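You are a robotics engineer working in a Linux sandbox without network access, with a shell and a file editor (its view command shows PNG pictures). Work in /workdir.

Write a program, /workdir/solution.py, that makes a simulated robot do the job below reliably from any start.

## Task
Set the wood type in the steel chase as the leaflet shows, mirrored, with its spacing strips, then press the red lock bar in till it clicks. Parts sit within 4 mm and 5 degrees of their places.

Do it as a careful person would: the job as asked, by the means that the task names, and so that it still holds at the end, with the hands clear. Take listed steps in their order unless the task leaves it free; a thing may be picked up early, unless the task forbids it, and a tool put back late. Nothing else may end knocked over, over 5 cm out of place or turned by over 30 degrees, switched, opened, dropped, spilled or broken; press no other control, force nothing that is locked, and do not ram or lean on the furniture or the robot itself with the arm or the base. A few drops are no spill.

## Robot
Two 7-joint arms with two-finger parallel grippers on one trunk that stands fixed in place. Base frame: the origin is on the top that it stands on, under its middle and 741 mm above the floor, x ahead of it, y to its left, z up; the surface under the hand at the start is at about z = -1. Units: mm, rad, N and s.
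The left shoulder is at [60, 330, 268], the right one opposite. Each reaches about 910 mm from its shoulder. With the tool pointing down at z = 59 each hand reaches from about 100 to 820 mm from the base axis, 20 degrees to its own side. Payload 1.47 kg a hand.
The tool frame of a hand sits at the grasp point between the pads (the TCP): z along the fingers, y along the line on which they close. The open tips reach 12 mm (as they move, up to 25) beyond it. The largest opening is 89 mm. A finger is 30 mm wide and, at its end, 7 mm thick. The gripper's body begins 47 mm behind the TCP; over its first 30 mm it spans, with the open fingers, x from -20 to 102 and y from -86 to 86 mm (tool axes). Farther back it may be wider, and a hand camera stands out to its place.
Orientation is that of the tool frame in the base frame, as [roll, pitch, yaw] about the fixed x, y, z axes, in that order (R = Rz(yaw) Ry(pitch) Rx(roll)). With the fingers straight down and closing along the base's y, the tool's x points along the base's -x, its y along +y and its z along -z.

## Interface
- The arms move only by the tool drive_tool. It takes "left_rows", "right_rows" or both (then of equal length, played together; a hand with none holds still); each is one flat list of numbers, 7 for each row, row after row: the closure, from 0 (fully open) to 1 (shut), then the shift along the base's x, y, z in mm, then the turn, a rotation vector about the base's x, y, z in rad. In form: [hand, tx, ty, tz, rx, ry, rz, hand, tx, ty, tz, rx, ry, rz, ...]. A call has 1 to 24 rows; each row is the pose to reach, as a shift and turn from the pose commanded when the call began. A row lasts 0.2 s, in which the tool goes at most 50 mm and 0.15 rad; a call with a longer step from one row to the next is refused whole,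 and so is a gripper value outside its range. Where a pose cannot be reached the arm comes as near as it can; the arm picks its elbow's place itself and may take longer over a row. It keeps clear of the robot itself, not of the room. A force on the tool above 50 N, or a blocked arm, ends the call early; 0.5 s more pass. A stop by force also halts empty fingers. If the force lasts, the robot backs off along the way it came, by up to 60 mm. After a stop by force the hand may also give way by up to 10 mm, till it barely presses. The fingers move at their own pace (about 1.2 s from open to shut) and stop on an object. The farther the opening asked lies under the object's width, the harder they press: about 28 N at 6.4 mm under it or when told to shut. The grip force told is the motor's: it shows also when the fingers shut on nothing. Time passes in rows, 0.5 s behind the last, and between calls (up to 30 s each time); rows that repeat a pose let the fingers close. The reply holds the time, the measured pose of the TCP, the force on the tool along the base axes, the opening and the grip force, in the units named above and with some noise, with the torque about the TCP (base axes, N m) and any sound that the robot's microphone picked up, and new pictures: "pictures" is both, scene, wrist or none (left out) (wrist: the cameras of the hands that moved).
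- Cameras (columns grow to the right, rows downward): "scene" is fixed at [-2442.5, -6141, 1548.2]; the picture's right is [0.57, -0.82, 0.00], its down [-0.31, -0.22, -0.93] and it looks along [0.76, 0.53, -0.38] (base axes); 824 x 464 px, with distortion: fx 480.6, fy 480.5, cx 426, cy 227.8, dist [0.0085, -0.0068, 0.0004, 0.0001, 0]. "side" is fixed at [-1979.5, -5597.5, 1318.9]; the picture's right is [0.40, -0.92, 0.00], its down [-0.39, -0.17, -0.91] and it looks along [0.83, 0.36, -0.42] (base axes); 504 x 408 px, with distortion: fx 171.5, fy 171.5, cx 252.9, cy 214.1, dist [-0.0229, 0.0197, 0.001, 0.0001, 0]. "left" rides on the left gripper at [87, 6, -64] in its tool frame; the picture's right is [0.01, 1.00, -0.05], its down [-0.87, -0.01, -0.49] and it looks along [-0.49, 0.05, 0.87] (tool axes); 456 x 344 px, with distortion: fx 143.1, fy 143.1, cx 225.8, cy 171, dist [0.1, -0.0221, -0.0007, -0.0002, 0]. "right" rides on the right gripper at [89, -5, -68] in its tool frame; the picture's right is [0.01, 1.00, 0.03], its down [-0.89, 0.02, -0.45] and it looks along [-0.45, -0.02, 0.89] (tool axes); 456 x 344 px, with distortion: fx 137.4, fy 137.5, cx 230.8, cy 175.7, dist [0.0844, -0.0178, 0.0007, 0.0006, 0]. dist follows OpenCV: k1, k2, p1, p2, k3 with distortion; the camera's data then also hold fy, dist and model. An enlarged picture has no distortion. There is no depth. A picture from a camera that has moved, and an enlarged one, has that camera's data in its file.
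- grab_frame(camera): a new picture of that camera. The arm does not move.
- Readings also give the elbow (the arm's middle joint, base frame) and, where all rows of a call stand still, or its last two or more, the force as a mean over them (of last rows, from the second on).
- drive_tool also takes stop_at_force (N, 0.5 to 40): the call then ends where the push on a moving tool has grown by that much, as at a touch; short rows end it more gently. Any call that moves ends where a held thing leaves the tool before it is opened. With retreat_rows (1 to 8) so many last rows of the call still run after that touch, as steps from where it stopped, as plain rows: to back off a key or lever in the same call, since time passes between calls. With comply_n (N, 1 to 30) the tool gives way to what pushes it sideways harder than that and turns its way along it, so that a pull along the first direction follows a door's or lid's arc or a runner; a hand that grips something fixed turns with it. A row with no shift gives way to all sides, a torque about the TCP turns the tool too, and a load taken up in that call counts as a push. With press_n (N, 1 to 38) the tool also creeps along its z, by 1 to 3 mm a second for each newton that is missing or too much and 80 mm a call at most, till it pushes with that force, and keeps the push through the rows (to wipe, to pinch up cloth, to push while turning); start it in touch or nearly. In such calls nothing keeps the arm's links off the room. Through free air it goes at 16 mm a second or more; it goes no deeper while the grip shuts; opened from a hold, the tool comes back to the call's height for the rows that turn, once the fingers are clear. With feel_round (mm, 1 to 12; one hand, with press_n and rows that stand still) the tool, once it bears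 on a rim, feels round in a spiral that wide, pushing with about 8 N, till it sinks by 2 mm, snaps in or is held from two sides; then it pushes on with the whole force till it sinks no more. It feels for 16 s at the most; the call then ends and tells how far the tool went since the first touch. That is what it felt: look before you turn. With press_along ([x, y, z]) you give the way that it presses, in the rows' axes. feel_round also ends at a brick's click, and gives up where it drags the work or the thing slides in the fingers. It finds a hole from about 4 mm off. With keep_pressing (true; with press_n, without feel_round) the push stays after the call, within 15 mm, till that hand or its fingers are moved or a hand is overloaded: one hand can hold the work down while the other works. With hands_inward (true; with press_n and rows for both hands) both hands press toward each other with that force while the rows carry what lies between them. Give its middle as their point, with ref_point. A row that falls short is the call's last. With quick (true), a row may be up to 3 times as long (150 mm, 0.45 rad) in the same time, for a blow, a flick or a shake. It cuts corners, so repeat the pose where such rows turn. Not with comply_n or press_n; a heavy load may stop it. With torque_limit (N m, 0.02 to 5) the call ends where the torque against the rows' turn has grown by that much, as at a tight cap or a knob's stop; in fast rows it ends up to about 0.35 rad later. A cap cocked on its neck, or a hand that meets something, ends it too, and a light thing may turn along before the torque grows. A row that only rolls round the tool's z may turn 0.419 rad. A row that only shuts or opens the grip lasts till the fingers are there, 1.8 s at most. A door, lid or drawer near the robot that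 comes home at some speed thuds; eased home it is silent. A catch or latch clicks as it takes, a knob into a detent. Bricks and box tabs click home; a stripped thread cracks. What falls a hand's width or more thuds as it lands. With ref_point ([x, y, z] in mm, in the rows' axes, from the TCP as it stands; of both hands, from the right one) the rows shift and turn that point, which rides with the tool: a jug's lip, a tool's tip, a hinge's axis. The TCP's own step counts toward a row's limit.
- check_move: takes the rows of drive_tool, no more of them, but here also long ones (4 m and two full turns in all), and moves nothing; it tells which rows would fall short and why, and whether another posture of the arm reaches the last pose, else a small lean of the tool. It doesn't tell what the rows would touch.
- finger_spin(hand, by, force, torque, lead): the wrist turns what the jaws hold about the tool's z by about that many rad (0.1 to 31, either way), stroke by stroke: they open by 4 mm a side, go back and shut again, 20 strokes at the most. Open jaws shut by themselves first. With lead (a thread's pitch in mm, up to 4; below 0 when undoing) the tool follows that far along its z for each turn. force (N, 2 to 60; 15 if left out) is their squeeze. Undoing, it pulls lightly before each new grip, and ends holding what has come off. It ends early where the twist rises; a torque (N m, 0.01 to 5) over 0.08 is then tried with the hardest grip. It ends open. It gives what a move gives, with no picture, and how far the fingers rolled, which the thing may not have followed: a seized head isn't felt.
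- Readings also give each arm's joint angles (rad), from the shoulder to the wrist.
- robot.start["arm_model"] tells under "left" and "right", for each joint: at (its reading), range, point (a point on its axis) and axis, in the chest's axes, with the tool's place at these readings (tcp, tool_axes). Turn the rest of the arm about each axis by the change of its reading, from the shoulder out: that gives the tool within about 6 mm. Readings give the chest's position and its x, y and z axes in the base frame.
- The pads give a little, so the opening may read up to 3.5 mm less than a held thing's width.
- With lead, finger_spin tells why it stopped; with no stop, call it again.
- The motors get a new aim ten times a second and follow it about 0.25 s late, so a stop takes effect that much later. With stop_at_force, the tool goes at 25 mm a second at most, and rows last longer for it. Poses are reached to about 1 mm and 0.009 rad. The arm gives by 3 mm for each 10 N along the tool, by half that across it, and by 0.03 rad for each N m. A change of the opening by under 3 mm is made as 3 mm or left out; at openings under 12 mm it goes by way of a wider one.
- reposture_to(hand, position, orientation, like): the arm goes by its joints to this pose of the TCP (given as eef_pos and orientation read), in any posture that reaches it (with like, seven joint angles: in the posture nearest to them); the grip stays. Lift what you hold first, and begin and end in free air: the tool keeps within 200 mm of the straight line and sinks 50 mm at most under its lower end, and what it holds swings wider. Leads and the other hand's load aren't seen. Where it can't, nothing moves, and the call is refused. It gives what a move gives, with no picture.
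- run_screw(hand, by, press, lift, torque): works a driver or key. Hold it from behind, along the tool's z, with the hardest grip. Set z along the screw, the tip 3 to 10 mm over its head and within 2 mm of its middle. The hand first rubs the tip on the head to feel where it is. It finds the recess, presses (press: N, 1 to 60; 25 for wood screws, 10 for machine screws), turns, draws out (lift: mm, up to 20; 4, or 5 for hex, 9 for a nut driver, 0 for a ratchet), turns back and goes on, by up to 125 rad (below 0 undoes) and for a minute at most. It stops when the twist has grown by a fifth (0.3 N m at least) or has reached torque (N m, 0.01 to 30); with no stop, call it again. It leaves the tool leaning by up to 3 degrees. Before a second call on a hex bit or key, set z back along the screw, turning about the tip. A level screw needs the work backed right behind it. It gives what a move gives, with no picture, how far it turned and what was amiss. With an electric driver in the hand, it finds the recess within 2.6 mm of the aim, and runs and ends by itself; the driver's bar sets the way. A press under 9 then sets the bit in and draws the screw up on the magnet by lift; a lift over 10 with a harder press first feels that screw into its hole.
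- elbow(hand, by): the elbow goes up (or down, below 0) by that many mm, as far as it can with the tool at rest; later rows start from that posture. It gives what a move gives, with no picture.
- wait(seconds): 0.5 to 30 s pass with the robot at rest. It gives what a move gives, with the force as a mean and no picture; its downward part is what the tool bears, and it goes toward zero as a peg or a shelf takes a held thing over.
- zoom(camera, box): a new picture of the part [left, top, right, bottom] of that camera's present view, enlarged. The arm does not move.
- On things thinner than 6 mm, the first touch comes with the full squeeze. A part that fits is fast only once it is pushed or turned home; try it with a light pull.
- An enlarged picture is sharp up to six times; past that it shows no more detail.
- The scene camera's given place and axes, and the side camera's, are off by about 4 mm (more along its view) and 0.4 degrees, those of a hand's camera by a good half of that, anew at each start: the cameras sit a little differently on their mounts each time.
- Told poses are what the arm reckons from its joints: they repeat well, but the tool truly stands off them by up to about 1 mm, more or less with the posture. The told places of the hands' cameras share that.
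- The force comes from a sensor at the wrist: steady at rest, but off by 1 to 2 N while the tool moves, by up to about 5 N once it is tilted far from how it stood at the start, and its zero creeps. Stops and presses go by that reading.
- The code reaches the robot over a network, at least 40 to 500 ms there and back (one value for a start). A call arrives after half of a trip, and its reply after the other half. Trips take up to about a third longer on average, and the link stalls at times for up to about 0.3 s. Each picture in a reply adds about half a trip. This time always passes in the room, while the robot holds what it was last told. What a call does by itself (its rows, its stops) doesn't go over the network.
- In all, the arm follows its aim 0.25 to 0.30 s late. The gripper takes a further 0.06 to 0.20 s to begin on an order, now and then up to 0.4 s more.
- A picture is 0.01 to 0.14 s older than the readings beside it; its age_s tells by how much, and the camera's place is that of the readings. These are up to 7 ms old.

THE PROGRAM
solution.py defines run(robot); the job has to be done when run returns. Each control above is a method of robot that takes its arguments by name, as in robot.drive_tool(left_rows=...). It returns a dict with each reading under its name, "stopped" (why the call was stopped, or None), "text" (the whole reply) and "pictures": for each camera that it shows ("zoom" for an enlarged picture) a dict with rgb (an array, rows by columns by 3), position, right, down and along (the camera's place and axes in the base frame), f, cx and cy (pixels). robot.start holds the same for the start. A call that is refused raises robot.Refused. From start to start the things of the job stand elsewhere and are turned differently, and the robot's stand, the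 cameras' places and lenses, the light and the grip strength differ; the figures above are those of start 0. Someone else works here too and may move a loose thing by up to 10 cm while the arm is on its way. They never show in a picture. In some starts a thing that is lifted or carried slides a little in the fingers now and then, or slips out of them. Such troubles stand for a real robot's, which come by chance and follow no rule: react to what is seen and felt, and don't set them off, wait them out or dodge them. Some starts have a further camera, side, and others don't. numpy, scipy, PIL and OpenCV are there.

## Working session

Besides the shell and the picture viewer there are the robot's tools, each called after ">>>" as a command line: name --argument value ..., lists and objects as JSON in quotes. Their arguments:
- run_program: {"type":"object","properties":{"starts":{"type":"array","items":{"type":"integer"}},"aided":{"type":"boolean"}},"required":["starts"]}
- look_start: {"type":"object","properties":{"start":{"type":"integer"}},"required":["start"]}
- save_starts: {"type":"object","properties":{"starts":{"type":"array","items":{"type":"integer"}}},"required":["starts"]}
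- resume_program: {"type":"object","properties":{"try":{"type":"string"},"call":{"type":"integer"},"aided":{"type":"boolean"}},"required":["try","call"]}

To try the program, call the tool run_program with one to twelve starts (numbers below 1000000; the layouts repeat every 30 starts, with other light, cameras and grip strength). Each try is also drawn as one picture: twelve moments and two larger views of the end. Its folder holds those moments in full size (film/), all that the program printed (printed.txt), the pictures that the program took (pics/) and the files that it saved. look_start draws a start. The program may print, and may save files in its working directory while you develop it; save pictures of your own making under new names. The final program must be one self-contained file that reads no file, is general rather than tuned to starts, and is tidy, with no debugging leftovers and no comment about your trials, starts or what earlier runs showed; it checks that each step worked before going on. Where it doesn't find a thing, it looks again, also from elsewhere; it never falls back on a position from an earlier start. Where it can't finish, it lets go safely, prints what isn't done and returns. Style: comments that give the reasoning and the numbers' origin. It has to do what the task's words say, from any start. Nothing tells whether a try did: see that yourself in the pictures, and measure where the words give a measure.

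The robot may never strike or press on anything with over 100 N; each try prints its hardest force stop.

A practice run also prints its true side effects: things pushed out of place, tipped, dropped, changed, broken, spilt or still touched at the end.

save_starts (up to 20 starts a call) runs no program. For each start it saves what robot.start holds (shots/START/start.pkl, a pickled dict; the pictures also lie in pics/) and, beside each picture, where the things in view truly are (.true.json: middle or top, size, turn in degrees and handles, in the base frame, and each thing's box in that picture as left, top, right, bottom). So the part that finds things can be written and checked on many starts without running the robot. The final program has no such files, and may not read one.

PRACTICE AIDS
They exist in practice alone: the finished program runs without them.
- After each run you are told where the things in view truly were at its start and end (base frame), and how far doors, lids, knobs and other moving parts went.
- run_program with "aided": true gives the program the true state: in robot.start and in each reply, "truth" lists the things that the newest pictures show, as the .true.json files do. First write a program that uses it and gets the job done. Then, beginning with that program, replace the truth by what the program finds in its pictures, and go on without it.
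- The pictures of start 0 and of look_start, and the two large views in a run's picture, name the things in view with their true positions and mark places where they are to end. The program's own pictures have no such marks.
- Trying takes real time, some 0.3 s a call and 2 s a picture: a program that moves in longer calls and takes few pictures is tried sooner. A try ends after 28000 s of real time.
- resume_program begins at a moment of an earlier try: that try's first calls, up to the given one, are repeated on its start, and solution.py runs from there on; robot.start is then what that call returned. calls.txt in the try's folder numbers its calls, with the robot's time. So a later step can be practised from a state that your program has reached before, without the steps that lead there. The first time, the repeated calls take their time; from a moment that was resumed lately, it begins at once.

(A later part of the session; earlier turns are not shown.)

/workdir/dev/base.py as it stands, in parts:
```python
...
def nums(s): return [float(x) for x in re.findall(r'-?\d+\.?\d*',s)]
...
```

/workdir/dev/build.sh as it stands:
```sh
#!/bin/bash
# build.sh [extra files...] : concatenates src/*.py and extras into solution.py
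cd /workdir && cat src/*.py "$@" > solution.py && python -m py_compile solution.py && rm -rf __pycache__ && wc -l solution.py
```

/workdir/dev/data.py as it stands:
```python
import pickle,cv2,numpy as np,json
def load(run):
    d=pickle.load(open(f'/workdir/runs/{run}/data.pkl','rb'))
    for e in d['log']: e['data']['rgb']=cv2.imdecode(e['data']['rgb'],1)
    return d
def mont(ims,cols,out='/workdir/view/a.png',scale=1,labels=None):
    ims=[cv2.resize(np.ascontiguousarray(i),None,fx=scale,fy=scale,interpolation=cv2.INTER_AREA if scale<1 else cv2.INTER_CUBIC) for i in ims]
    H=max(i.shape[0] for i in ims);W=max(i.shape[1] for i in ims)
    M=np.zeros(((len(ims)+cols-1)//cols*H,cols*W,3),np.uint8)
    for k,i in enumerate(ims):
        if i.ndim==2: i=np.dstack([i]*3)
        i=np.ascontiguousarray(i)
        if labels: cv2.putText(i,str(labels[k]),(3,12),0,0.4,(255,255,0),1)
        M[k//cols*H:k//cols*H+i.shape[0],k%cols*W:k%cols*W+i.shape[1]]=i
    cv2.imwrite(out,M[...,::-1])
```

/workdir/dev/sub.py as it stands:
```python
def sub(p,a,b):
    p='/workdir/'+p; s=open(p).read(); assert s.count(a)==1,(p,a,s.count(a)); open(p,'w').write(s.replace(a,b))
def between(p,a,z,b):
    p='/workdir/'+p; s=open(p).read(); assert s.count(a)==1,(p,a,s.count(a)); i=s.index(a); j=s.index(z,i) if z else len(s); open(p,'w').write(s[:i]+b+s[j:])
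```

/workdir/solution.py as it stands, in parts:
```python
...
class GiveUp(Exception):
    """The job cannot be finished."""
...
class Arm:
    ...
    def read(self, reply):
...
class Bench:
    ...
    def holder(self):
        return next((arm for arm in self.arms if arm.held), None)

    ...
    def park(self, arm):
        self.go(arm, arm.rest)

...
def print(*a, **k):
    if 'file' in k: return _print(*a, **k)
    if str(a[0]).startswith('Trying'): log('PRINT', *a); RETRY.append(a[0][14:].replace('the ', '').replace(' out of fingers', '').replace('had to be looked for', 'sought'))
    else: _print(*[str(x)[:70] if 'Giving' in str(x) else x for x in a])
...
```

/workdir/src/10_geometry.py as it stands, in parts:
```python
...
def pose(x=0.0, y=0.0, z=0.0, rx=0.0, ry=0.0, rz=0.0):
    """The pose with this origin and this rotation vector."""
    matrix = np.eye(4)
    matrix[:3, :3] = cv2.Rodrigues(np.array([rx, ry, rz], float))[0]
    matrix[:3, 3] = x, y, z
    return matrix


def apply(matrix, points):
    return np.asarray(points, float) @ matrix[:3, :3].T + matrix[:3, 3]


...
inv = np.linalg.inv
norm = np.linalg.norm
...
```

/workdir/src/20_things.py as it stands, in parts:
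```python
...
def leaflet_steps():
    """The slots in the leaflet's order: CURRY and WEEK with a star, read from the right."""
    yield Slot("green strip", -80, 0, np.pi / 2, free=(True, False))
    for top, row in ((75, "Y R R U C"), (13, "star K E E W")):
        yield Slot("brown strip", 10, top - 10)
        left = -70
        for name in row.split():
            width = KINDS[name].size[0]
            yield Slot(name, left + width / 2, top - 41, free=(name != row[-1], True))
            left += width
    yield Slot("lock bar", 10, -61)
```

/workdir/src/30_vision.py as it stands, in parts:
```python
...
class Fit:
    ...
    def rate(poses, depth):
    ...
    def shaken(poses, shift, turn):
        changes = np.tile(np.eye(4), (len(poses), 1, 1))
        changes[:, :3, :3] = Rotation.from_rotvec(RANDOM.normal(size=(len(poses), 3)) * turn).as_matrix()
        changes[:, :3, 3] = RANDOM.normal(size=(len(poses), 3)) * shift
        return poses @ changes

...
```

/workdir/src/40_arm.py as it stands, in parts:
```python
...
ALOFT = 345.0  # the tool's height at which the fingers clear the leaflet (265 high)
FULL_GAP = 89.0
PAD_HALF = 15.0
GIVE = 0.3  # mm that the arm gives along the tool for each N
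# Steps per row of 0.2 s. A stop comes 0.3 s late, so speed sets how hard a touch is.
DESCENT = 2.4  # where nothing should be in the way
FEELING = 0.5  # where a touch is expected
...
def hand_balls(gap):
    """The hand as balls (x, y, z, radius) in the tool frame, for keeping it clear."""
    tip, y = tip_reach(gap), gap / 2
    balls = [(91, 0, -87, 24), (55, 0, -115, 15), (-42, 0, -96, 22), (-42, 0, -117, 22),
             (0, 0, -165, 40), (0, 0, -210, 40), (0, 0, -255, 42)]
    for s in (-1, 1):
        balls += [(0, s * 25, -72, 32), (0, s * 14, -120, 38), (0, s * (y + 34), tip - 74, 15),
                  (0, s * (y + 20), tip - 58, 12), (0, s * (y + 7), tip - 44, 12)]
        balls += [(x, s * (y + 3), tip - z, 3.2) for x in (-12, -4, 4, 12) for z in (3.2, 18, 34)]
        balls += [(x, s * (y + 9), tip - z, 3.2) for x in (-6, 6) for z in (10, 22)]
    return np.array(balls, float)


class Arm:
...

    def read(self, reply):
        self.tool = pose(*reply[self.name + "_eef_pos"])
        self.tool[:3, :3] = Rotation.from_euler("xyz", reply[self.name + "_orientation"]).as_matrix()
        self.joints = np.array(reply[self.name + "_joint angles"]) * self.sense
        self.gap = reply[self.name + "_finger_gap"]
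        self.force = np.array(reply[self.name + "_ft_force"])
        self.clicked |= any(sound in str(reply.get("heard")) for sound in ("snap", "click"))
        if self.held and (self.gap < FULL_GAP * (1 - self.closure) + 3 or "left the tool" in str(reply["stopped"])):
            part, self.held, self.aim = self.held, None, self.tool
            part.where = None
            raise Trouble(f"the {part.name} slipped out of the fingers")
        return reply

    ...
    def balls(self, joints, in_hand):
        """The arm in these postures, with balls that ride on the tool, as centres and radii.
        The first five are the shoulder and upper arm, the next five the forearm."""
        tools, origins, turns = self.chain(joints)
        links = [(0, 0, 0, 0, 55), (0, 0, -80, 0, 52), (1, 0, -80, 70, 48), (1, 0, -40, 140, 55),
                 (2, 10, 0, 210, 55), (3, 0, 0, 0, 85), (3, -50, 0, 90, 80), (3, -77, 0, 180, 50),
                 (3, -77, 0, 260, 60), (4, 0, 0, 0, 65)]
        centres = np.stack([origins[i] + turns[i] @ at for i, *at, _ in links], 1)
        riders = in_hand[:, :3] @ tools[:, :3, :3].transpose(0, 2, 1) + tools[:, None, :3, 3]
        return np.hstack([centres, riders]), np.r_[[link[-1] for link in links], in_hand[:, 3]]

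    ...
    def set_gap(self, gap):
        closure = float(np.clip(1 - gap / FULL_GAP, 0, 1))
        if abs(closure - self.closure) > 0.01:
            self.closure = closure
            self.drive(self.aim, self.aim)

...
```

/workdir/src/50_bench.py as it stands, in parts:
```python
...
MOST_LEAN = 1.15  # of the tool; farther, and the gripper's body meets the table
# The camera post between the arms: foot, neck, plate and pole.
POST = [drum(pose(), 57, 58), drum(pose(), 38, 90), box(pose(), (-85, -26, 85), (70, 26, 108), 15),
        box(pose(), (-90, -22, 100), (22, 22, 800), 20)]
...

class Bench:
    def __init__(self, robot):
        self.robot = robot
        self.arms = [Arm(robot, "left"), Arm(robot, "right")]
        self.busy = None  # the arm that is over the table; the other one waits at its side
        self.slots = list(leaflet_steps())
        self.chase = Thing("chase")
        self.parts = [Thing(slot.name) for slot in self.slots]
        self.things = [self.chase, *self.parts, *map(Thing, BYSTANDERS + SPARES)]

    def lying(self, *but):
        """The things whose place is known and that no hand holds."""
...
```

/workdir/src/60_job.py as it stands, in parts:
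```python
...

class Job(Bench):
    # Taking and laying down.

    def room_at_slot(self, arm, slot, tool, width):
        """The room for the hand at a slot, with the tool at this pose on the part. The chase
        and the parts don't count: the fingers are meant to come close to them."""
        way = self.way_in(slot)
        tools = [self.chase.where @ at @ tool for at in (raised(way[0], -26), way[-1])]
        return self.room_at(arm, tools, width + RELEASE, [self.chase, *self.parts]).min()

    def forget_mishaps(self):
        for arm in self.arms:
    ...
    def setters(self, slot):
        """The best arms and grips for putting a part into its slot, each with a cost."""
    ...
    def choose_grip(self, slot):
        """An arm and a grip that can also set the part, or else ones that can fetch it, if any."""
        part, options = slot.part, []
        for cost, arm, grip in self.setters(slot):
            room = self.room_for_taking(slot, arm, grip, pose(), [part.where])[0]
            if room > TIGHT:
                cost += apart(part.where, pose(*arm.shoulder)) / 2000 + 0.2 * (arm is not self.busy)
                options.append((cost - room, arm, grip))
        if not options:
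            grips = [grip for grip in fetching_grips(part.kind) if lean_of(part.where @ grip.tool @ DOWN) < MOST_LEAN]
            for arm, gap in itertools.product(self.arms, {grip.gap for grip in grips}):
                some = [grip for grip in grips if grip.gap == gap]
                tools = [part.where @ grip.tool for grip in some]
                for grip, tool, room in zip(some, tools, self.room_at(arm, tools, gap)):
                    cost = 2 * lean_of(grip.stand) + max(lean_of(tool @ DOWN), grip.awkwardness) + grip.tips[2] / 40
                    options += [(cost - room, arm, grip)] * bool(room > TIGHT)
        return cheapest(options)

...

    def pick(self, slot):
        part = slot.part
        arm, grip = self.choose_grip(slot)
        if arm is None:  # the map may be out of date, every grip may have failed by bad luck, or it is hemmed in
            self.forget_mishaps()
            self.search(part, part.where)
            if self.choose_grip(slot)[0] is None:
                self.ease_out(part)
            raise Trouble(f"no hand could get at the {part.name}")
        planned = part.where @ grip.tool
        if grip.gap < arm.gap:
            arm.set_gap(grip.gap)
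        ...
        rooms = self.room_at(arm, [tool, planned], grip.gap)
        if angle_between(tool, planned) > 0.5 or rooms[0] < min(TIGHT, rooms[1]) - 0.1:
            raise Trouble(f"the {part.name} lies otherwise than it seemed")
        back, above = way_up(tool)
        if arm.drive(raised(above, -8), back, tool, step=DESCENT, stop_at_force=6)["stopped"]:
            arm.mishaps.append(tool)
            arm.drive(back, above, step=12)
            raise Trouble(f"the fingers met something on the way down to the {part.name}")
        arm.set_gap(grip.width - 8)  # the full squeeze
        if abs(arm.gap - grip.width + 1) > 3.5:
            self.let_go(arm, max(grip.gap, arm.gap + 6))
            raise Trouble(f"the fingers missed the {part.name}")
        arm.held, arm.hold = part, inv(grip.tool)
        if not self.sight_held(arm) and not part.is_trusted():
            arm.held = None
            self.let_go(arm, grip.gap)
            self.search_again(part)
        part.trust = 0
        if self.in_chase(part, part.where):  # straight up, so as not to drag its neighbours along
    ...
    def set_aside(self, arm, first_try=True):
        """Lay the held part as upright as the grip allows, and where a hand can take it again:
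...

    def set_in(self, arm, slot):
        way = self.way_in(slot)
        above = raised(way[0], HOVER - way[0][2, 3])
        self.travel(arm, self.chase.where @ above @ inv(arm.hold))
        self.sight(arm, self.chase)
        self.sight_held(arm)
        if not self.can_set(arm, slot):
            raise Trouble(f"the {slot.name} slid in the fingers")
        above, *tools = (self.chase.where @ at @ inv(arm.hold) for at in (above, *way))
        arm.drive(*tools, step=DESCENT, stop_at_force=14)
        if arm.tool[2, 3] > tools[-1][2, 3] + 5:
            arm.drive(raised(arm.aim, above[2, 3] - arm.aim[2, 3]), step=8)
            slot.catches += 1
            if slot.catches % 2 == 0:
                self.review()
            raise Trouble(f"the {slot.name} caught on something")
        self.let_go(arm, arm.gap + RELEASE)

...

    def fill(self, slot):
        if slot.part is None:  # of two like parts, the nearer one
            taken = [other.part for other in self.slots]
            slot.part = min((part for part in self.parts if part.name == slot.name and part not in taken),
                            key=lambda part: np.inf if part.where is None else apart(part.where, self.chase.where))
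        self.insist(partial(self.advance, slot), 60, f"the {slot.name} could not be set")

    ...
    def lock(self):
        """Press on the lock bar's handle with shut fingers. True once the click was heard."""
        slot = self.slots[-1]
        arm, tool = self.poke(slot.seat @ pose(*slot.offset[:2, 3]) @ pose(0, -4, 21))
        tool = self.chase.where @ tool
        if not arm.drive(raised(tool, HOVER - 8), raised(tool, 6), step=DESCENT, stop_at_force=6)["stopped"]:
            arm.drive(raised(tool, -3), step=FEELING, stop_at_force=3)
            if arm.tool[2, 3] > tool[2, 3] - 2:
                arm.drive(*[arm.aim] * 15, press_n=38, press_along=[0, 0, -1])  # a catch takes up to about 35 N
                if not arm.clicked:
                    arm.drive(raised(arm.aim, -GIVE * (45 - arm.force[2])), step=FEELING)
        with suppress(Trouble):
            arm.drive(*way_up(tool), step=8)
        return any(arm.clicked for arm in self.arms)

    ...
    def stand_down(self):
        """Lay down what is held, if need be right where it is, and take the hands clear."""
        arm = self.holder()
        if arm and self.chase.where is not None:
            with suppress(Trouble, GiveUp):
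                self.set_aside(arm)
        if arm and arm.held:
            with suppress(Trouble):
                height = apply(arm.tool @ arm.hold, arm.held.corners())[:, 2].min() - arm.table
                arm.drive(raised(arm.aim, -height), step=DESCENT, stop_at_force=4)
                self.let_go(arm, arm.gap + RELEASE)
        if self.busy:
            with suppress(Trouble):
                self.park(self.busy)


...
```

```bash
cd /workdir/dev && cat > /tmp/e.py <<'E'
from sub import *
sub('src/60_job.py','''        part, options = slot.part, []
        for cost, arm, grip in self.setters(slot):
''','''        part, setters, options = slot.part, self.setters(slot), []
        if not setters:
            raise GiveUp(f"no hand can reach the place for the {slot.name}")
        for cost, arm, grip in setters:
''')
sub('src/60_job.py','''        arm = self.holder()
        if arm and self.chase.where is not None:
            with suppress(Trouble, GiveUp):
                self.set_aside(arm)
        if arm and arm.held:
            with suppress(Trouble):
''','''        arm, setbacks = self.holder(), (Trouble, GiveUp, self.robot.Refused)
        if arm and self.chase.where is not None:
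            with suppress(*setbacks):
                self.set_aside(arm)
        if arm and arm.held:
            with suppress(*setbacks):
''')
sub('src/60_job.py','''            with suppress(Trouble):
                self.park(self.busy)
''','''            with suppress(*setbacks):
                self.park(self.busy)
''')
E
PYTHONPATH=. python /tmp/e.py; cd ..; dev/build.sh; python - <<'E'
import ast,re,collections
src=open('/workdir/solution.py').read(); tree=ast.parse(src)
used=collections.Counter()
for n in ast.walk(tree):
    if isinstance(n,ast.Name) and isinstance(n.ctx,ast.Load): used[n.id]+=1
    if isinstance(n,ast.Attribute) and isinstance(n.ctx,ast.Load): used[n.attr]+=1
for n in ast.walk(tree):
    if isinstance(n,(ast.FunctionDef,ast.ClassDef)) and not used[n.name] and not n.name.startswith('__'): print('unused def',n.name)
    if isinstance(n,ast.Attribute) and isinstance(n.ctx,ast.Store) and not used[n.attr]: print('unused attr',n.attr)
    if isinstance(n,ast.FunctionDef):
        loads={m.id for m in ast.walk(n) if isinstance(m,ast.Name) and isinstance(m.ctx,ast.Load)}
        for m in ast.walk(n):
            if isinstance(m,ast.Name) and isinstance(m.ctx,ast.Store) and m.id not in loads and m.id!='_': print('unused local',n.name,m.id)
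        for a in n.args.args:
            if a.arg not in loads and a.arg!='self': print('unused arg',n.name,a.arg)
for n in tree.body:
    if isinstance(n,ast.Assign):
        for m in ast.walk(n.targets[0]):
            if isinstance(m,ast.Name) and not used[m.id]: print('unused global',m.id)
E
awk 'length>120{print FNR": "length}' solution.py; grep -n -i -E "\b(trial|start [0-9]|earlier|run [0-9]|often|debug|truth|open\(|pickle)" solution.py | head; ls runs/033_start62 runs/033_start62/film | head -30; cat runs/033_start62/printed.txt | head -5
```

```text
1882 solution.py
unused def run
331:        self.catches = self.pushes = 0  # how often the part has caught, and was pushed home
614:            trials = shaken(poses.repeat(30, 0), sizes, sizes / levers)
615:            poses = trials[rate(trials, 1 + scatter / 2).reshape(-1, 30).argmax(1) + 30 * np.arange(len(poses))]
runs/033_start62:
calls.txt
film
film.png
log.txt
pics
printed.txt
round480.pkl
solution.py
start.pkl

runs/033_start62/film:
00_0s.png
01_40s.png
02_64s.png
03_138s.png
04_196s.png
05_271s.png
06_346s.png
07_486s.png
08_675s.png
09_885s.png
10_987s.png
11_1100s.png
The forme is set, and the lock bar has clicked.
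R:
set 14 real 1429 cpu 55
```

```bash
cd /workdir/dev && cat > /tmp/e.py <<'E'
from sub import *
sub('src/40_arm.py','''FULL_GAP = 89.0
PAD_HALF = 15.0
GIVE = 0.3  # mm that the arm gives along the tool for each N
''','''# From the robot's description: the largest opening, half a finger's width, and the mm that
# the arm gives along the tool for each N.
FULL_GAP, PAD_HALF, GIVE = 89.0, 15.0, 0.3
''')
sub('src/40_arm.py','''# Steps per row of 0.2 s. A stop comes 0.3 s late, so speed sets how hard a touch is.
''','''# Steps per row of 0.2 s. A stop comes 0.3 s late, so speed sets how hard a touch is. The
# force reads up to 2 N off in motion, so no stop is set below 3 N.
''')
sub('src/40_arm.py','''    """The hand as balls (x, y, z, radius) in the tool frame, for keeping it clear."""
''','''    """The same with camera and wrist, as balls (x, y, z, radius) in the tool frame, for keeping it clear."""
''')
sub('src/40_arm.py','''        The first five are the shoulder and upper arm, the next five the forearm."""
''','''        The first five are the shoulder and upper arm, the next five the forearm, sized from pictures."""
''')
sub('src/40_arm.py','''    def read(self, reply):
''','''    def read(self, reply):
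        """Take in a reply. Fingers that close to the opening asked have lost their part."""
''')
sub('src/50_bench.py','''# The camera post between the arms: foot, neck, plate and pole.
''','''# The post between the arms, as the hand cameras show it: foot, neck, plate and pole.
''')
sub('src/50_bench.py','''class Bench:
    def __init__''','''class Bench:
    """The map of the table, and the moves and looks that keep it up to date."""

    def __init__''')
sub('src/60_job.py','''class Job(Bench):
    # Taking''','''class Job(Bench):
    """The work on the parts."""

    # Taking''')
sub('src/60_job.py','''    def pick(self, slot):
''','''    def pick(self, slot):
        """Take up a slot's part. It is measured from just above, since it may have been moved;
        then the opening and a picture have to show that it is in the fingers."""
''')
sub('src/60_job.py','''    def set_in(self, arm, slot):
''','''    def set_in(self, arm, slot):
        """Put the held part into its slot. It may rub on its neighbours, but is let go only
        if it has come down to the bed."""
''')
sub('src/60_job.py','''    def fill(self, slot):
''','''    def fill(self, slot):
        """A slot takes three steps if all goes well, and a dozen more for each bad fall."""
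''')
sub('src/60_job.py','''        arm.set_gap(grip.width - 8)  # the full squeeze
        if abs(arm.gap - grip.width + 1) > 3.5:
''','''        arm.set_gap(grip.width - 8)  # the full squeeze comes at 6.4 mm under the width
        if abs(arm.gap - grip.width + 1) > 3.5:  # the pads give a little
''')
sub('src/60_job.py','''                if not arm.clicked:
''','''                if not arm.clicked:  # a little more, but short of the robot's own stop at 50 N
''')
sub('src/20_things.py','''    """The slots in the leaflet's order: CURRY and WEEK with a star, read from the right."""
''','''    """The slots in the leaflet's order: CURRY and WEEK with a star, read from the right.
    Their places follow from the parts' sizes, counted from the walls at x = -90 and y = 75."""
''')
sub('src/30_vision.py','''            trials = shaken(poses.repeat(30, 0), sizes, sizes / levers)
            poses = trials[rate(trials, 1 + scatter / 2)''','''            varied = shaken(poses.repeat(30, 0), sizes, sizes / levers)
            poses = varied[rate(varied, 1 + scatter / 2)''')
E
PYTHONPATH=. python /tmp/e.py; cd ..; dev/build.sh; awk 'length>120{print FNR": "length}' solution.py; md5sum solution.py; tail -15 solution.py; cp solution.py dev/final_candidate.py
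```

```text
1894 solution.py
7fd5664affe5062a85e636a63b2791fa  solution.py
        if self.busy:
            with suppress(*setbacks):
                self.park(self.busy)


def run(robot):
    job = Job(robot)
    try:
        job.work()
        print("The forme is set, and the lock bar has clicked.")
    except GiveUp as reason:
        undone = [f"set the {slot.name}" for slot in job.slots if slot.offset is None] + ["lock the forme"]
        print(f"Giving up: {reason}. Still to do: {', '.join(undone)}.")
    finally:
        job.stand_down()
```

>>> run_program --starts '[3000,3031,3062,3093,3125,3156,3187,3218,3249,3280]'

```text
start 3000: the program ran to its end; ended at 729 s after 450 calls; force stops 0; side effects: none; picture: runs/034_start3000/film.png
truly, at the start (base frame, mm): steel chase middle [280.0, -153.0, -1.0], turned -176.0 degrees; green spacing strip middle [425.0, 66.0, -3.0], turned 160.0 degrees; brown spacing strip middle [265.0, 178.0, -3.0], turned 67.0 degrees; brown spacing strip middle [254.0, -640.0, -3.0], turned 160.0 degrees; wood letter c middle [200.0, -405.0, 3.0], turned 136.0 degrees; wood letter u middle [467.0, 192.0, 3.0], turned -28.0 degrees; wood letter r middle [373.0, 217.0, 3.0], turned 130.0 degrees; wood letter r middle [446.0, -175.0, 3.0], turned 53.0 degrees; wood letter y middle [440.0, 349.0, 3.0], turned 126.0 degrees; wood letter w middle [162.0, 229.0, 3.0], turned 136.0 degrees; wood letter e middle [293.0, -493.0, 3.0], turned 156.0 degrees; wood letter k middle [399.0, -301.0, 3.0], turned -137.0 degrees; star block middle [283.0, 40.0, 3.0], turned 7.0 degrees; lock bar middle [472.0, -505.0, 2.0], turned 153.0 degrees; leaflet middle [612.0, -93.0, 124.0], turned -87.0 degrees; wood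 letter t middle [376.0, -358.0, 3.0], turned -120.0 degrees
truly, at the end (base frame, mm): steel chase middle [280.0, -153.0, -1.0], turned -176.0 degrees; green spacing strip middle [359.0, -148.0, 1.0], turned 4.0 degrees; brown spacing strip middle [274.0, -218.0, 1.0], turned -176.0 degrees; brown spacing strip middle [270.0, -157.0, 1.0], turned -176.0 degrees; wood letter c middle [206.0, -192.0, 7.0], turned -176.0 degrees; wood letter u middle [237.0, -190.0, 7.0], turned -176.0 degrees; wood letter r middle [268.0, -188.0, 7.0], turned -176.0 degrees; wood letter r middle [300.0, -186.0, 7.0], turned -176.0 degrees; wood letter y middle [334.0, -184.0, 7.0], turned -176.0 degrees; wood letter w middle [212.0, -129.0, 7.0], turned -176.0 degrees; wood letter e middle [270.0, -126.0, 7.0], turned -176.0 degrees; wood letter e middle [246.0, -127.0, 7.0], turned -176.0 degrees; wood letter k middle [299.0, -124.0, 7.0], turned -176.0 degrees; star block middle [332.0, -122.0, 7.0], turned -176.0 degrees; lock bar middle [266.0, -91.0, 6.0], turned -176.0 degrees
Trying again: the green strip had to be looked for.
Trying again: the right arm has no clear way.
The forme is set, and the lock bar has clicked.

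start 3031: the program ran to its end; ended at 779 s after 460 calls; force stops 0; side effects: none; picture: runs/034_start3031/film.png
truly, at the start (base frame, mm): steel chase middle [258.0, -138.0, 7.0], turned -16.0 degrees; green spacing strip middle [269.0, -488.0, 5.0], turned -114.0 degrees; brown spacing strip middle [347.0, 56.0, 5.0], turned -111.0 degrees; brown spacing strip middle [416.0, 63.0, 5.0], turned -107.0 degrees; wood letter c middle [333.0, -404.0, 11.0], turned 86.0 degrees; wood letter u middle [223.0, 247.0, 11.0], turned -82.0 degrees; wood letter r middle [210.0, 33.0, 11.0], turned 85.0 degrees; wood letter y middle [180.0, 109.0, 11.0], turned -155.0 degrees; wood letter w middle [65.0, 156.0, 11.0], turned 143.0 degrees; wood letter e middle [325.0, 273.0, 11.0], turned 72.0 degrees; wood letter e middle [41.0, -242.0, 11.0], turned -116.0 degrees; wood letter k middle [413.0, 229.0, 11.0], turned -33.0 degrees; star block middle [130.0, -500.0, 11.0], turned 56.0 degrees; lock bar middle [258.0, -627.0, 9.0], turned -80.0 degrees; leaflet middle [572.0, -157.0, 132.0], turned -104.0 degrees; red poster ink tin middle [616.0, 198.0, 29.0], turned -49.0 degrees
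truly, at the end (base frame, mm): steel chase middle [258.0, -138.0, 7.0], turned -16.0 degrees; green spacing strip middle [182.0, -116.0, 9.0], turned 164.0 degrees; brown spacing strip middle [286.0, -78.0, 9.0], turned -16.0 degrees; brown spacing strip middle [269.0, -138.0, 9.0], turned 164.0 degrees; wood letter c middle [341.0, -126.0, 15.0], turned -16.0 degrees; wood letter u middle [311.0, -117.0, 15.0], turned -16.0 degrees; wood letter r middle [251.0, -100.0, 15.0], turned -16.0 degrees; wood letter r middle [281.0, -109.0, 15.0], turned -16.0 degrees; wood letter y middle [218.0, -91.0, 15.0], turned -16.0 degrees; wood letter w middle [314.0, -183.0, 15.0], turned -16.0 degrees; wood letter e middle [282.0, -174.0, 15.0], turned -16.0 degrees; wood letter e middle [259.0, -167.0, 15.0], turned -16.0 degrees; wood letter k middle [231.0, -159.0, 15.0], turned -16.0 degrees; star block middle [199.0, -150.0, 15.0], turned 164.0 degrees; lock bar middle [251.0, -200.0, 14.0], turned -16.0 degrees
Trying again: the right arm has no clear way.
The forme is set, and the lock bar has clicked.

start 3062: the program ran to its end; ended at 753 s after 448 calls; force stops 0; side effects: none; picture: runs/034_start3062/film.png
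truly, at the start (base frame, mm): steel chase middle [362.0, 212.0, 0.0], turned -137.0 degrees; green spacing strip middle [296.0, -165.0, -2.0], turned -68.0 degrees; brown spacing strip middle [707.0, 456.0, -2.0], turned -48.0 degrees; brown spacing strip middle [530.0, 285.0, -2.0], turned -46.0 degrees; wood letter c middle [354.0, 468.0, 4.0], turned 127.0 degrees; wood letter r middle [247.0, 2.0, 4.0], turned 63.0 degrees; wood letter y middle [585.0, 332.0, 4.0], turned 32.0 degrees; wood letter w middle [440.0, 462.0, 4.0], turned -36.0 degrees; wood letter e middle [141.0, -26.0, 4.0], turned -135.0 degrees; wood letter e middle [348.0, -28.0, 4.0], turned -27.0 degrees; wood letter k middle [511.0, 419.0, 4.0], turned 28.0 degrees; star block middle [552.0, 610.0, 4.0], turned 147.0 degrees; lock bar middle [93.0, -153.0, 3.0], turned 13.0 degrees; leaflet middle [584.0, 1.0, 125.0], turned -121.0 degrees; wood letter t middle [224.0, -89.0, 4.0], turned -150.0 degrees; wood letter a middle [178.0, 44.0, 4.0], turned -89.0 degrees
truly, at the end (base frame, mm): steel chase middle [362.0, 212.0, 0.0], turned -137.0 degrees; green spacing strip middle [420.0, 267.0, 2.0], turned -137.0 degrees; brown spacing strip middle [356.0, 203.0, 2.0], turned 43.0 degrees; brown spacing strip middle [399.0, 159.0, 2.0], turned 43.0 degrees; wood letter c middle [330.0, 136.0, 8.0], turned -137.0 degrees; wood letter u middle [352.0, 157.0, 8.0], turned -137.0 degrees; wood letter r middle [374.0, 178.0, 8.0], turned -137.0 degrees; wood letter r middle [398.0, 200.0, 8.0], turned -137.0 degrees; wood letter y middle [423.0, 223.0, 8.0], turned -137.0 degrees; wood letter w middle [293.0, 187.0, 8.0], turned -137.0 degrees; wood letter e middle [319.0, 211.0, 8.0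], turned -137.0 degrees; wood letter e middle [336.0, 228.0, 8.0], turned -137.0 degrees; wood letter k middle [358.0, 247.0, 8.0], turned -137.0 degrees; star block middle [382.0, 270.0, 8.0], turned -137.0 degrees; lock bar middle [312.0, 251.0, 7.0], turned -137.0 degrees
Trying again: the Y slipped out of the fingers.
Trying again: the left arm has no clear way.
Trying again: the left arm has no clear way.
Trying again: the left arm has no clear way.
The forme is set, and the lock bar has clicked.

start 3093: the program ran to its end; ended at 785 s after 439 calls; force stops 0; side effects: none; picture: runs/034_start3093/film.png
truly, at the start (base frame, mm): steel chase middle [241.0, -45.0, 0.0], turned 171.0 degrees; green spacing strip middle [269.0, 427.0, -2.0], turned 130.0 degrees; brown spacing strip middle [538.0, 267.0, -2.0], turned -99.0 degrees; brown spacing strip middle [393.0, -245.0, -2.0], turned -86.0 degrees; wood letter c middle [430.0, 314.0, 4.0], turned -31.0 degrees; wood letter u middle [134.0, -164.0, 4.0], turned 157.0 degrees; wood letter r middle [278.0, 237.0, 4.0], turned 20.0 degrees; wood letter r middle [419.0, 229.0, 4.0], turned 37.0 degrees; wood letter y middle [404.0, 71.0, 4.0], turned -91.0 degrees; wood letter w middle [463.0, -142.0, 4.0], turned -36.0 degrees; wood letter e middle [312.0, -516.0, 4.0], turned 50.0 degrees; wood letter e middle [266.0, -380.0, 4.0], turned 15.0 degrees; wood letter k middle [165.0, 165.0, 4.0], turned -140.0 degrees; star block middle [286.0, 172.0, 4.0], turned -120.0 degrees; red poster ink tin middle [663.0, 234.0, 22.0], turned -137.0 degrees; wood letter a middle [263.0, -238.0, 4.0], turned -73.0 degrees
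truly, at the end (base frame, mm): steel chase middle [242.0, -45.0, 0.0], turned 171.0 degrees; green spacing strip middle [320.0, -58.0, 2.0], turned 171.0 degrees; brown spacing strip middle [231.0, -46.0, 2.0], turned 171.0 degrees; brown spacing strip middle [222.0, -108.0, 2.0], turned -9.0 degrees; wood letter c middle [163.0, -67.0, 8.0], turned 171.0 degrees; wood letter u middle [192.0, -71.0, 8.0], turned 171.0 degrees; wood letter r middle [254.0, -81.0, 8.0], turned 171.0 degrees; wood letter r middle [222.0, -76.0, 8.0], turned 171.0 degrees; wood letter y middle [287.0, -87.0, 8.0], turned 171.0 degrees; wood letter w middle [181.0, -7.0, 8.0], turned 171.0 degrees; wood letter e middle [214.0, -12.0, 8.0], turned 171.0 degrees; wood letter e middle [238.0, -16.0, 8.0], turned 171.0 degrees; wood letter k middle [267.0, -20.0, 8.0], turned 171.0 degrees; star block middle [299.0, -26.0, 8.0], turned -9.0 degrees; lock bar middle [241.0, 18.0, 7.0], turned 171.0 degrees
Trying again: the brown strip had to be looked for.
Trying again: the left arm has no clear way.
The forme is set, and the lock bar has clicked.

start 3125: the program ran to its end; ended at 862 s after 474 calls; force stops 0; side effects: none; picture: runs/034_start3125/film.png
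truly, at the start (base frame, mm): steel chase middle [273.0, 139.0, 4.0], turned 86.0 degrees; green spacing strip middle [548.0, -138.0, 2.0], turned -82.0 degrees; brown spacing strip middle [476.0, 519.0, 2.0], turned 58.0 degrees; brown spacing strip middle [357.0, 598.0, 2.0], turned 69.0 degrees; wood letter c middle [277.0, 308.0, 7.0], turned -96.0 degrees; wood letter u middle [288.0, 399.0, 7.0], turned 2.0 degrees; wood letter r middle [463.0, 165.0, 7.0], turned -160.0 degrees; wood letter r middle [365.0, 328.0, 7.0], turned -128.0 degrees; wood letter y middle [387.0, 488.0, 7.0], turned -84.0 degrees; wood letter w middle [124.0, 26.0, 7.0], turned 86.0 degrees; wood letter e middle [392.0, -194.0, 7.0], turned 72.0 degrees; wood letter e middle [308.0, -185.0, 7.0], turned 11.0 degrees; wood letter k middle [274.0, -277.0, 7.0], turned 7.0 degrees; star block middle [403.0, -20.0, 7.0], turned -161.0 degrees; lock bar middle [317.0, -395.0, 6.0], turned -56.0 degrees; leaflet middle [660.0, 134.0, 128.0], turned -87.0 degrees
truly, at the end (base frame, mm): steel chase middle [327.0, 166.0, 4.0], turned 87.0 degrees; green spacing strip middle [323.0, 86.0, 6.0], turned 87.0 degrees; brown spacing strip middle [263.0, 179.0, 6.0], turned 87.0 degrees; brown spacing strip middle [325.0, 177.0, 6.0], turned 87.0 degrees; wood letter c middle [298.0, 244.0, 11.0], turned 87.0 degrees; wood letter u middle [297.0, 214.0, 11.0], turned 87.0 degrees; wood letter r middle [293.0, 150.0, 11.0], turned 87.0 degrees; wood letter r middle [295.0, 182.0, 11.0], turned 87.0 degrees; wood letter y middle [291.0, 116.0, 11.0], turned 87.0 degrees; wood letter w middle [360.0, 232.0, 11.0], turned 86.0 degrees; wood letter e middle [358.0, 197.0, 11.0], turned 87.0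 degrees; wood letter e middle [356.0, 173.0, 11.0], turned 86.0 degrees; wood letter k middle [354.0, 144.0, 11.0], turned 87.0 degrees; star block middle [353.0, 111.0, 11.0], turned -93.0 degrees; lock bar middle [390.0, 173.0, 10.0], turned 87.0 degrees
Trying again: the views of the chase don't agree.
The forme is set, and the lock bar has clicked.

start 3156: the program ran to its end; ended at 1012 s after 472 calls; force stops 0; side effects: none; picture: runs/034_start3156/film.png
truly, at the start (base frame, mm): steel chase middle [231.0, 79.0, 4.0], turned -92.0 degrees; green spacing strip middle [472.0, -98.0, 2.0], turned -2.0 degrees; brown spacing strip middle [590.0, 384.0, 2.0], turned -135.0 degrees; brown spacing strip middle [230.0, 304.0, 2.0], turned 105.0 degrees; wood letter c middle [207.0, 482.0, 7.0], turned -9.0 degrees; wood letter u middle [380.0, 369.0, 7.0], turned -125.0 degrees; wood letter r middle [428.0, 239.0, 7.0], turned 30.0 degrees; wood letter r middle [250.0, -477.0, 7.0], turned 108.0 degrees; wood letter y middle [469.0, 84.0, 7.0], turned 22.0 degrees; wood letter e middle [516.0, 171.0, 7.0], turned 58.0 degrees; star block middle [377.0, 500.0, 7.0], turned -110.0 degrees; lock bar middle [292.0, -356.0, 6.0], turned 46.0 degrees; wood letter t middle [370.0, -185.0, 7.0], turned -114.0 degrees; wood letter a middle [297.0, -139.0, 7.0], turned -109.0 degrees; leaflet middle [655.0, 40.0, 128.0], turned -100.0 degrees
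truly, at the end (base frame, mm): steel chase middle [231.0, 79.0, 4.0], turned -92.0 degrees; green spacing strip middle [235.0, 159.0, 6.0], turned -92.0 degrees; brown spacing strip middle [234.0, 70.0, 6.0], turned 88.0 degrees; brown spacing strip middle [296.0, 67.0, 6.0], turned -92.0 degrees; wood letter c middle [262.0, 3.0, 11.0], turned -92.0 degrees; wood letter u middle [263.0, 33.0, 11.0], turned -92.0 degrees; wood letter r middle [266.0, 96.0, 11.0], turned -92.0 degrees; wood letter r middle [264.0, 64.0, 11.0], turned -92.0 degrees; wood letter y middle [267.0, 129.0, 11.0], turned -92.0 degrees; wood letter w middle [200.0, 14.0, 11.0], turned -92.0 degrees; wood letter e middle [201.0, 48.0, 11.0], turned -92.0 degrees; wood letter e middle [202.0, 72.0, 11.0], turned -92.0 degrees; wood letter k middle [203.0, 101.0, 11.0], turned -92.0 degrees; star block middle [205.0, 134.0, 11.0], turned 88.0 degrees; lock bar middle [168.0, 72.0, 10.0], turned -92.0 degrees
The forme is set, and the lock bar has clicked.

start 3187: the program ran to its end; ended at 1053 s after 493 calls; force stops 0; side effects: none; picture: runs/034_start3187/film.png
truly, at the start (base frame, mm): steel chase middle [308.0, 168.0, 4.0], turned -104.0 degrees; green spacing strip middle [282.0, 631.0, 2.0], turned -117.0 degrees; brown spacing strip middle [476.0, 356.0, 2.0], turned -117.0 degrees; brown spacing strip middle [507.0, -138.0, 2.0], turned -27.0 degrees; wood letter c middle [265.0, 412.0, 8.0], turned 129.0 degrees; wood letter u middle [497.0, 232.0, 8.0], turned 3.0 degrees; wood letter r middle [129.0, 121.0, 8.0], turned 154.0 degrees; wood letter r middle [373.0, -266.0, 8.0], turned 164.0 degrees; wood letter y middle [226.0, 331.0, 8.0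], turned 154.0 degrees; wood letter w middle [432.0, 548.0, 8.0], turned -83.0 degrees; wood letter e middle [472.0, 78.0, 8.0], turned 153.0 degrees; wood letter e middle [476.0, -31.0, 8.0], turned -19.0 degrees; wood letter k middle [148.0, -100.0, 8.0], turned 7.0 degrees; star block middle [328.0, 320.0, 8.0], turned 175.0 degrees; lock bar middle [203.0, -316.0, 7.0], turned 130.0 degrees; leaflet middle [649.0, 92.0, 129.0], turned -100.0 degrees
truly, at the end (base frame, mm): steel chase middle [309.0, 168.0, 4.0], turned -104.0 degrees; green spacing strip middle [328.0, 245.0, 6.0], turned 76.0 degrees; brown spacing strip middle [369.0, 142.0, 6.0], turned 76.0 degrees; brown spacing strip middle [309.0, 157.0, 6.0], turned -104.0 degrees; wood letter c middle [324.0, 88.0, 12.0], turned -104.0 degrees; wood letter u middle [331.0, 116.0, 12.0], turned -104.0 degrees; wood letter r middle [346.0, 177.0, 12.0], turned -104.0 degrees; wood letter r middle [338.0, 146.0, 12.0], turned -104.0 degrees; wood letter y middle [354.0, 210.0, 12.0], turned -104.0 degrees; wood letter w middle [265.0, 110.0, 12.0], turned -104.0 degrees; wood letter e middle [279.0, 166.0, 12.0], turned -104.0 degrees; wood letter e middle [273.0, 143.0, 12.0], turned -104.0 degrees; wood letter k middle [285.0, 195.0, 12.0], turned -104.0 degrees; star block middle [294.0, 227.0, 12.0], turned -104.0 degrees; lock bar middle [245.0, 173.0, 11.0], turned -104.0 degrees
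Trying again: the K slipped out of the fingers.
Trying again: the K slipped out of the fingers.
Trying again: the left arm has no clear way.
Trying again: the left arm has no clear way.
The forme is set, and the lock bar has clicked.

start 3218: the program ran to its end; ended at 759 s after 414 calls; force stops 0; side effects: none; picture: runs/034_start3218/film.png
truly, at the start (base frame, mm): steel chase middle [321.0, 85.0, 1.0], turned -84.0 degrees; green spacing strip middle [315.0, 372.0, -1.0], turned 4.0 degrees; brown spacing strip middle [156.0, 513.0, -1.0], turned -11.0 degrees; brown spacing strip middle [357.0, -278.0, -1.0], turned -37.0 degrees; wood letter c middle [406.0, -89.0, 4.0], turned -171.0 degrees; wood letter u middle [534.0, -283.0, 4.0], turned 91.0 degrees; wood letter r middle [94.0, 89.0, 4.0], turned -51.0 degrees; wood letter r middle [-5.0, 240.0, 4.0], turned 100.0 degrees; wood letter y middle [349.0, -74.0, 4.0], turned 173.0 degrees; wood letter w middle [482.0, 385.0, 4.0], turned 68.0 degrees; wood letter e middle [306.0, 233.0, 4.0], turned -117.0 degrees; wood letter e middle [444.0, 181.0, 4.0], turned -61.0 degrees; wood letter k middle [246.0, 334.0, 4.0], turned 106.0 degrees; star block middle [190.0, -147.0, 4.0], turned 9.0 degrees; lock bar middle [319.0, -468.0, 3.0], turned 167.0 degrees; leaflet middle [624.0, 56.0, 125.0], turned -82.0 degrees
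truly, at the end (base frame, mm): steel chase middle [321.0, 85.0, 1.0], turned -84.0 degrees; green spacing strip middle [313.0, 165.0, 3.0], turned 96.0 degrees; brown spacing strip middle [325.0, 76.0, 3.0], turned 96.0 degrees; brown spacing strip middle [386.0, 83.0, 3.0], turned 96.0 degrees; wood letter c middle [362.0, 15.0, 8.0], turned -84.0 degrees; wood letter u middle [359.0, 44.0, 8.0], turned -84.0 degrees; wood letter r middle [353.0, 107.0, 8.0], turned -84.0 degrees; wood letter r middle [356.0, 75.0, 8.0], turned -84.0 degrees; wood letter y middle [349.0, 140.0, 8.0], turned -84.0 degrees; wood letter w middle [300.0, 16.0, 8.0], turned -84.0 degrees; wood letter e middle [294.0, 74.0, 8.0], turned -84.0 degrees; wood letter e middle [296.0, 50.0, 8.0], turned -84.0 degrees; wood letter k middle [290.0, 103.0, 8.0], turned -84.0 degrees; star block middle [287.0, 136.0, 8.0], turned -84.0 degrees; lock bar middle [260.0, 69.0, 7.0], turned -84.0 degrees
The forme is set, and the lock bar has clicked.

start 3249: the program ran to its end; ended at 939 s after 482 calls; force stops 0; side effects: none; picture: runs/034_start3249/film.png
truly, at the start (base frame, mm): steel chase middle [297.0, 137.0, 5.0], turned -94.0 degrees; green spacing strip middle [332.0, 576.0, 3.0], turned 84.0 degrees; brown spacing strip middle [419.0, 376.0, 3.0], turned 31.0 degrees; brown spacing strip middle [330.0, -376.0, 3.0], turned -167.0 degrees; wood letter c middle [171.0, 286.0, 9.0], turned -131.0 degrees; wood letter u middle [267.0, 318.0, 9.0], turned 16.0 degrees; wood letter r middle [175.0, 5.0, 9.0], turned 21.0 degrees; wood letter r middle [192.0, -84.0, 9.0], turned -30.0 degrees; wood letter y middle [443.0, 78.0, 9.0], turned 72.0 degrees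; wood letter w middle [399.0, 479.0, 9.0], turned -13.0 degrees; wood letter e middle [174.0, 473.0, 9.0], turned -35.0 degrees; wood letter e middle [507.0, 567.0, 9.0], turned 60.0 degrees; wood letter k middle [326.0, 395.0, 9.0], turned -174.0 degrees; star block middle [433.0, -192.0, 9.0], turned -22.0 degrees; lock bar middle [279.0, -216.0, 8.0], turned -7.0 degrees; leaflet middle [647.0, 83.0, 130.0], turned -94.0 degrees
truly, at the end (base frame, mm): steel chase middle [297.0, 137.0, 5.0], turned -94.0 degrees; green spacing strip middle [302.0, 217.0, 7.0], turned -94.0 degrees; brown spacing strip middle [361.0, 123.0, 7.0], turned -94.0 degrees; brown spacing strip middle [299.0, 127.0, 7.0], turned 86.0 degrees; wood letter c middle [326.0, 60.0, 13.0], turned -94.0 degrees; wood letter u middle [328.0, 90.0, 13.0], turned -94.0 degrees; wood letter r middle [332.0, 152.0, 13.0], turned -94.0 degrees; wood letter r middle [330.0, 121.0, 13.0], turned -94.0 degrees; wood letter y middle [334.0, 186.0, 13.0], turned -94.0 degrees; wood letter w middle [264.0, 71.0, 13.0], turned -94.0 degrees; wood letter e middle [268.0, 130.0, 13.0], turned -94.0 degrees; wood letter e middle [267.0, 106.0, 13.0], turned -94.0 degrees; wood letter k middle [270.0, 159.0, 13.0], turned -93.0 degrees; star block middle [272.0, 192.0, 13.0], turned -94.0 degrees; lock bar middle [234.0, 131.0, 12.0], turned -94.0 degrees
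Trying again: the star slipped out of the fingers.
Trying again: the W slipped out of the fingers.
Trying again: the W slipped out of the fingers.
The forme is set, and the lock bar has clicked.

start 3280: the program ran to its end; ended at 1009 s after 601 calls; force stops 0; side effects: none; picture: runs/034_start3280/film.png
truly, at the start (base frame, mm): steel chase middle [278.0, 149.0, 2.0], turned -93.0 degrees; green spacing strip middle [353.0, -189.0, 0.0], turned 175.0 degrees; brown spacing strip middle [212.0, 539.0, 0.0], turned -8.0 degrees; brown spacing strip middle [212.0, 700.0, 0.0], turned 35.0 degrees; wood letter c middle [294.0, 451.0, 6.0], turned -166.0 degrees; wood letter u middle [366.0, -46.0, 6.0], turned 5.0 degrees; wood letter r middle [86.0, -95.0, 6.0], turned -128.0 degrees; wood letter r middle [19.0, 436.0, 6.0], turned 159.0 degrees; wood letter y middle [120.0, 20.0, 6.0], turned -57.0 degrees; wood letter w middle [76.0, 120.0, 6.0], turned -150.0 degrees; wood letter e middle [423.0, 387.0, 6.0], turned 87.0 degrees; wood letter e middle [258.0, 377.0, 6.0], turned 55.0 degrees; wood letter k middle [290.0, -10.0, 6.0], turned -173.0 degrees; star block middle [413.0, 600.0, 6.0], turned 18.0 degrees; lock bar middle [203.0, -180.0, 5.0], turned -11.0 degrees; leaflet middle [569.0, 88.0, 127.0], turned -86.0 degrees
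truly, at the end (base frame, mm): steel chase middle [221.0, 172.0, 2.0], turned -92.0 degrees; green spacing strip middle [223.0, 252.0, 4.0], turned -92.0 degrees; brown spacing strip middle [285.0, 160.0, 4.0], turned 88.0 degrees; brown spacing strip middle [223.0, 162.0, 4.0], turned 88.0 degrees; wood letter c middle [252.0, 96.0, 10.0], turned -92.0 degrees; wood letter u middle [253.0, 126.0, 10.0], turned -92.0 degrees; wood letter r middle [255.0, 189.0, 10.0], turned -92.0 degrees; wood letter r middle [254.0, 157.0, 10.0], turned -92.0 degrees; wood letter y middle [256.0, 223.0, 10.0], turned -92.0 degrees; wood letter w middle [191.0, 106.0, 10.0], turned -92.0 degrees; wood letter e middle [192.0, 141.0, 10.0], turned -92.0 degrees; wood letter e middle [192.0, 165.0, 10.0], turned -92.0 degrees; wood letter k middle [193.0, 194.0, 10.0], turned -92.0 degrees; star block middle [194.0, 227.0, 10.0], turned 88.0 degrees; lock bar middle [158.0, 164.0, 9.0], turned -92.0 degrees
Trying again: the views of the chase don't agree.
The forme is set, and the lock bar has clicked.
```

```bash
cd /workdir/dev && cat > chk.py <<'E'
from base import *
names=['green strip','brown strip','brown strip','C','U','R','R','Y','W','E','E','K','star','lock bar']
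slots=list(leaflet_steps())
for line in sys.stdin:
    v=nums(line)
    if not v: continue
    c=pose(v[1],v[2],rz=np.radians(v[3])); P=np.reshape(v[4:],(-1,2)); assert len(P)==14,v[0]
    out=[]
    for n,p in zip(names,P):
        q=apply(inv(c),[*p,0])[:2]; out.append(min((q-s.seat[:2,3] for s in slots if s.name==n),key=norm))
    out=np.array(out); i=norm(out,axis=1).argmax()
    print(int(v[0]),'worst',names[i],out[i].round(1),norm(out[i]).round(1),'| against mid-play',norm(out-[1,-1],axis=1).max().round(1))
E
python chk.py <<'E'
3000 280 -153 -176 359 -148 274 -218 270 -157 206 -192 237 -190 268 -188 300 -186 334 -184 212 -129 270 -126 246 -127 299 -124 332 -122 266 -91
3031 258 -138 -16 182 -116 286 -78 269 -138 341 -126 311 -117 251 -100 281 -109 218 -91 314 -183 282 -174 259 -167 231 -159 199 -150 251 -200
3062 362 212 -137 420 267 356 203 399 159 330 136 352 157 374 178 398 200 423 223 293 187 319 211 336 228 358 247 382 270 312 251
3093 242 -45 171 320 -58 231 -46 222 -108 163 -67 192 -71 254 -81 222 -76 287 -87 181 -7 214 -12 238 -16 267 -20 299 -26 241 18
3125 327 166 87 323 86 263 179 325 177 298 244 297 214 293 150 295 182 291 116 360 232 358 197 356 173 354 144 353 111 390 173
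3156 231 79 -92 235 159 234 70 296 67 262 3 263 33 266 96 264 64 267 129 200 14 201 48 202 72 203 101 205 134 168 72
3187 309 168 -104 328 245 369 142 309 157 324 88 331 116 346 177 338 146 354 210 265 110 279 166 273 143 285 195 294 227 245 173
3218 321 85 -84 313 165 325 76 386 83 362 15 359 44 353 107 356 75 349 140 300 16 294 74 296 50 290 103 287 136 260 69
3249 297 137 -94 302 217 361 123 299 127 326 60 328 90 332 152 330 121 334 186 264 71 268 130 267 106 270 159 272 192 234 131
3280 221 172 -92 223 252 285 160 223 162 252 96 253 126 255 189 254 157 256 223 191 106 192 141 192 165 193 194 194 227 158 164
E
```

```text
3000 worst C [ 2.5 -0.3] 2.6 | against mid-play 2.0
3031 worst C [2.5 0.4] 2.5 | against mid-play 2.0
3062 worst W [ 1.5 -0.8] 1.7 | against mid-play 1.9
3093 worst lock bar [ 0.8 -1.1] 1.4 | against mid-play 1.7
3125 worst C [ 2.4 -1. ] 2.6 | against mid-play 1.5
3156 worst lock bar [-0.8 -1.7] 1.9 | against mid-play 2.5
3187 worst lock bar [ 0.6 -2.3] 2.4 | against mid-play 1.4
3218 worst lock bar [-0.5 -1.3] 1.4 | against mid-play 2.3
3249 worst W [ 2.1 -0.3] 2.2 | against mid-play 1.8
3280 worst lock bar [ 0.2 -1.7] 1.7 | against mid-play 1.5
```

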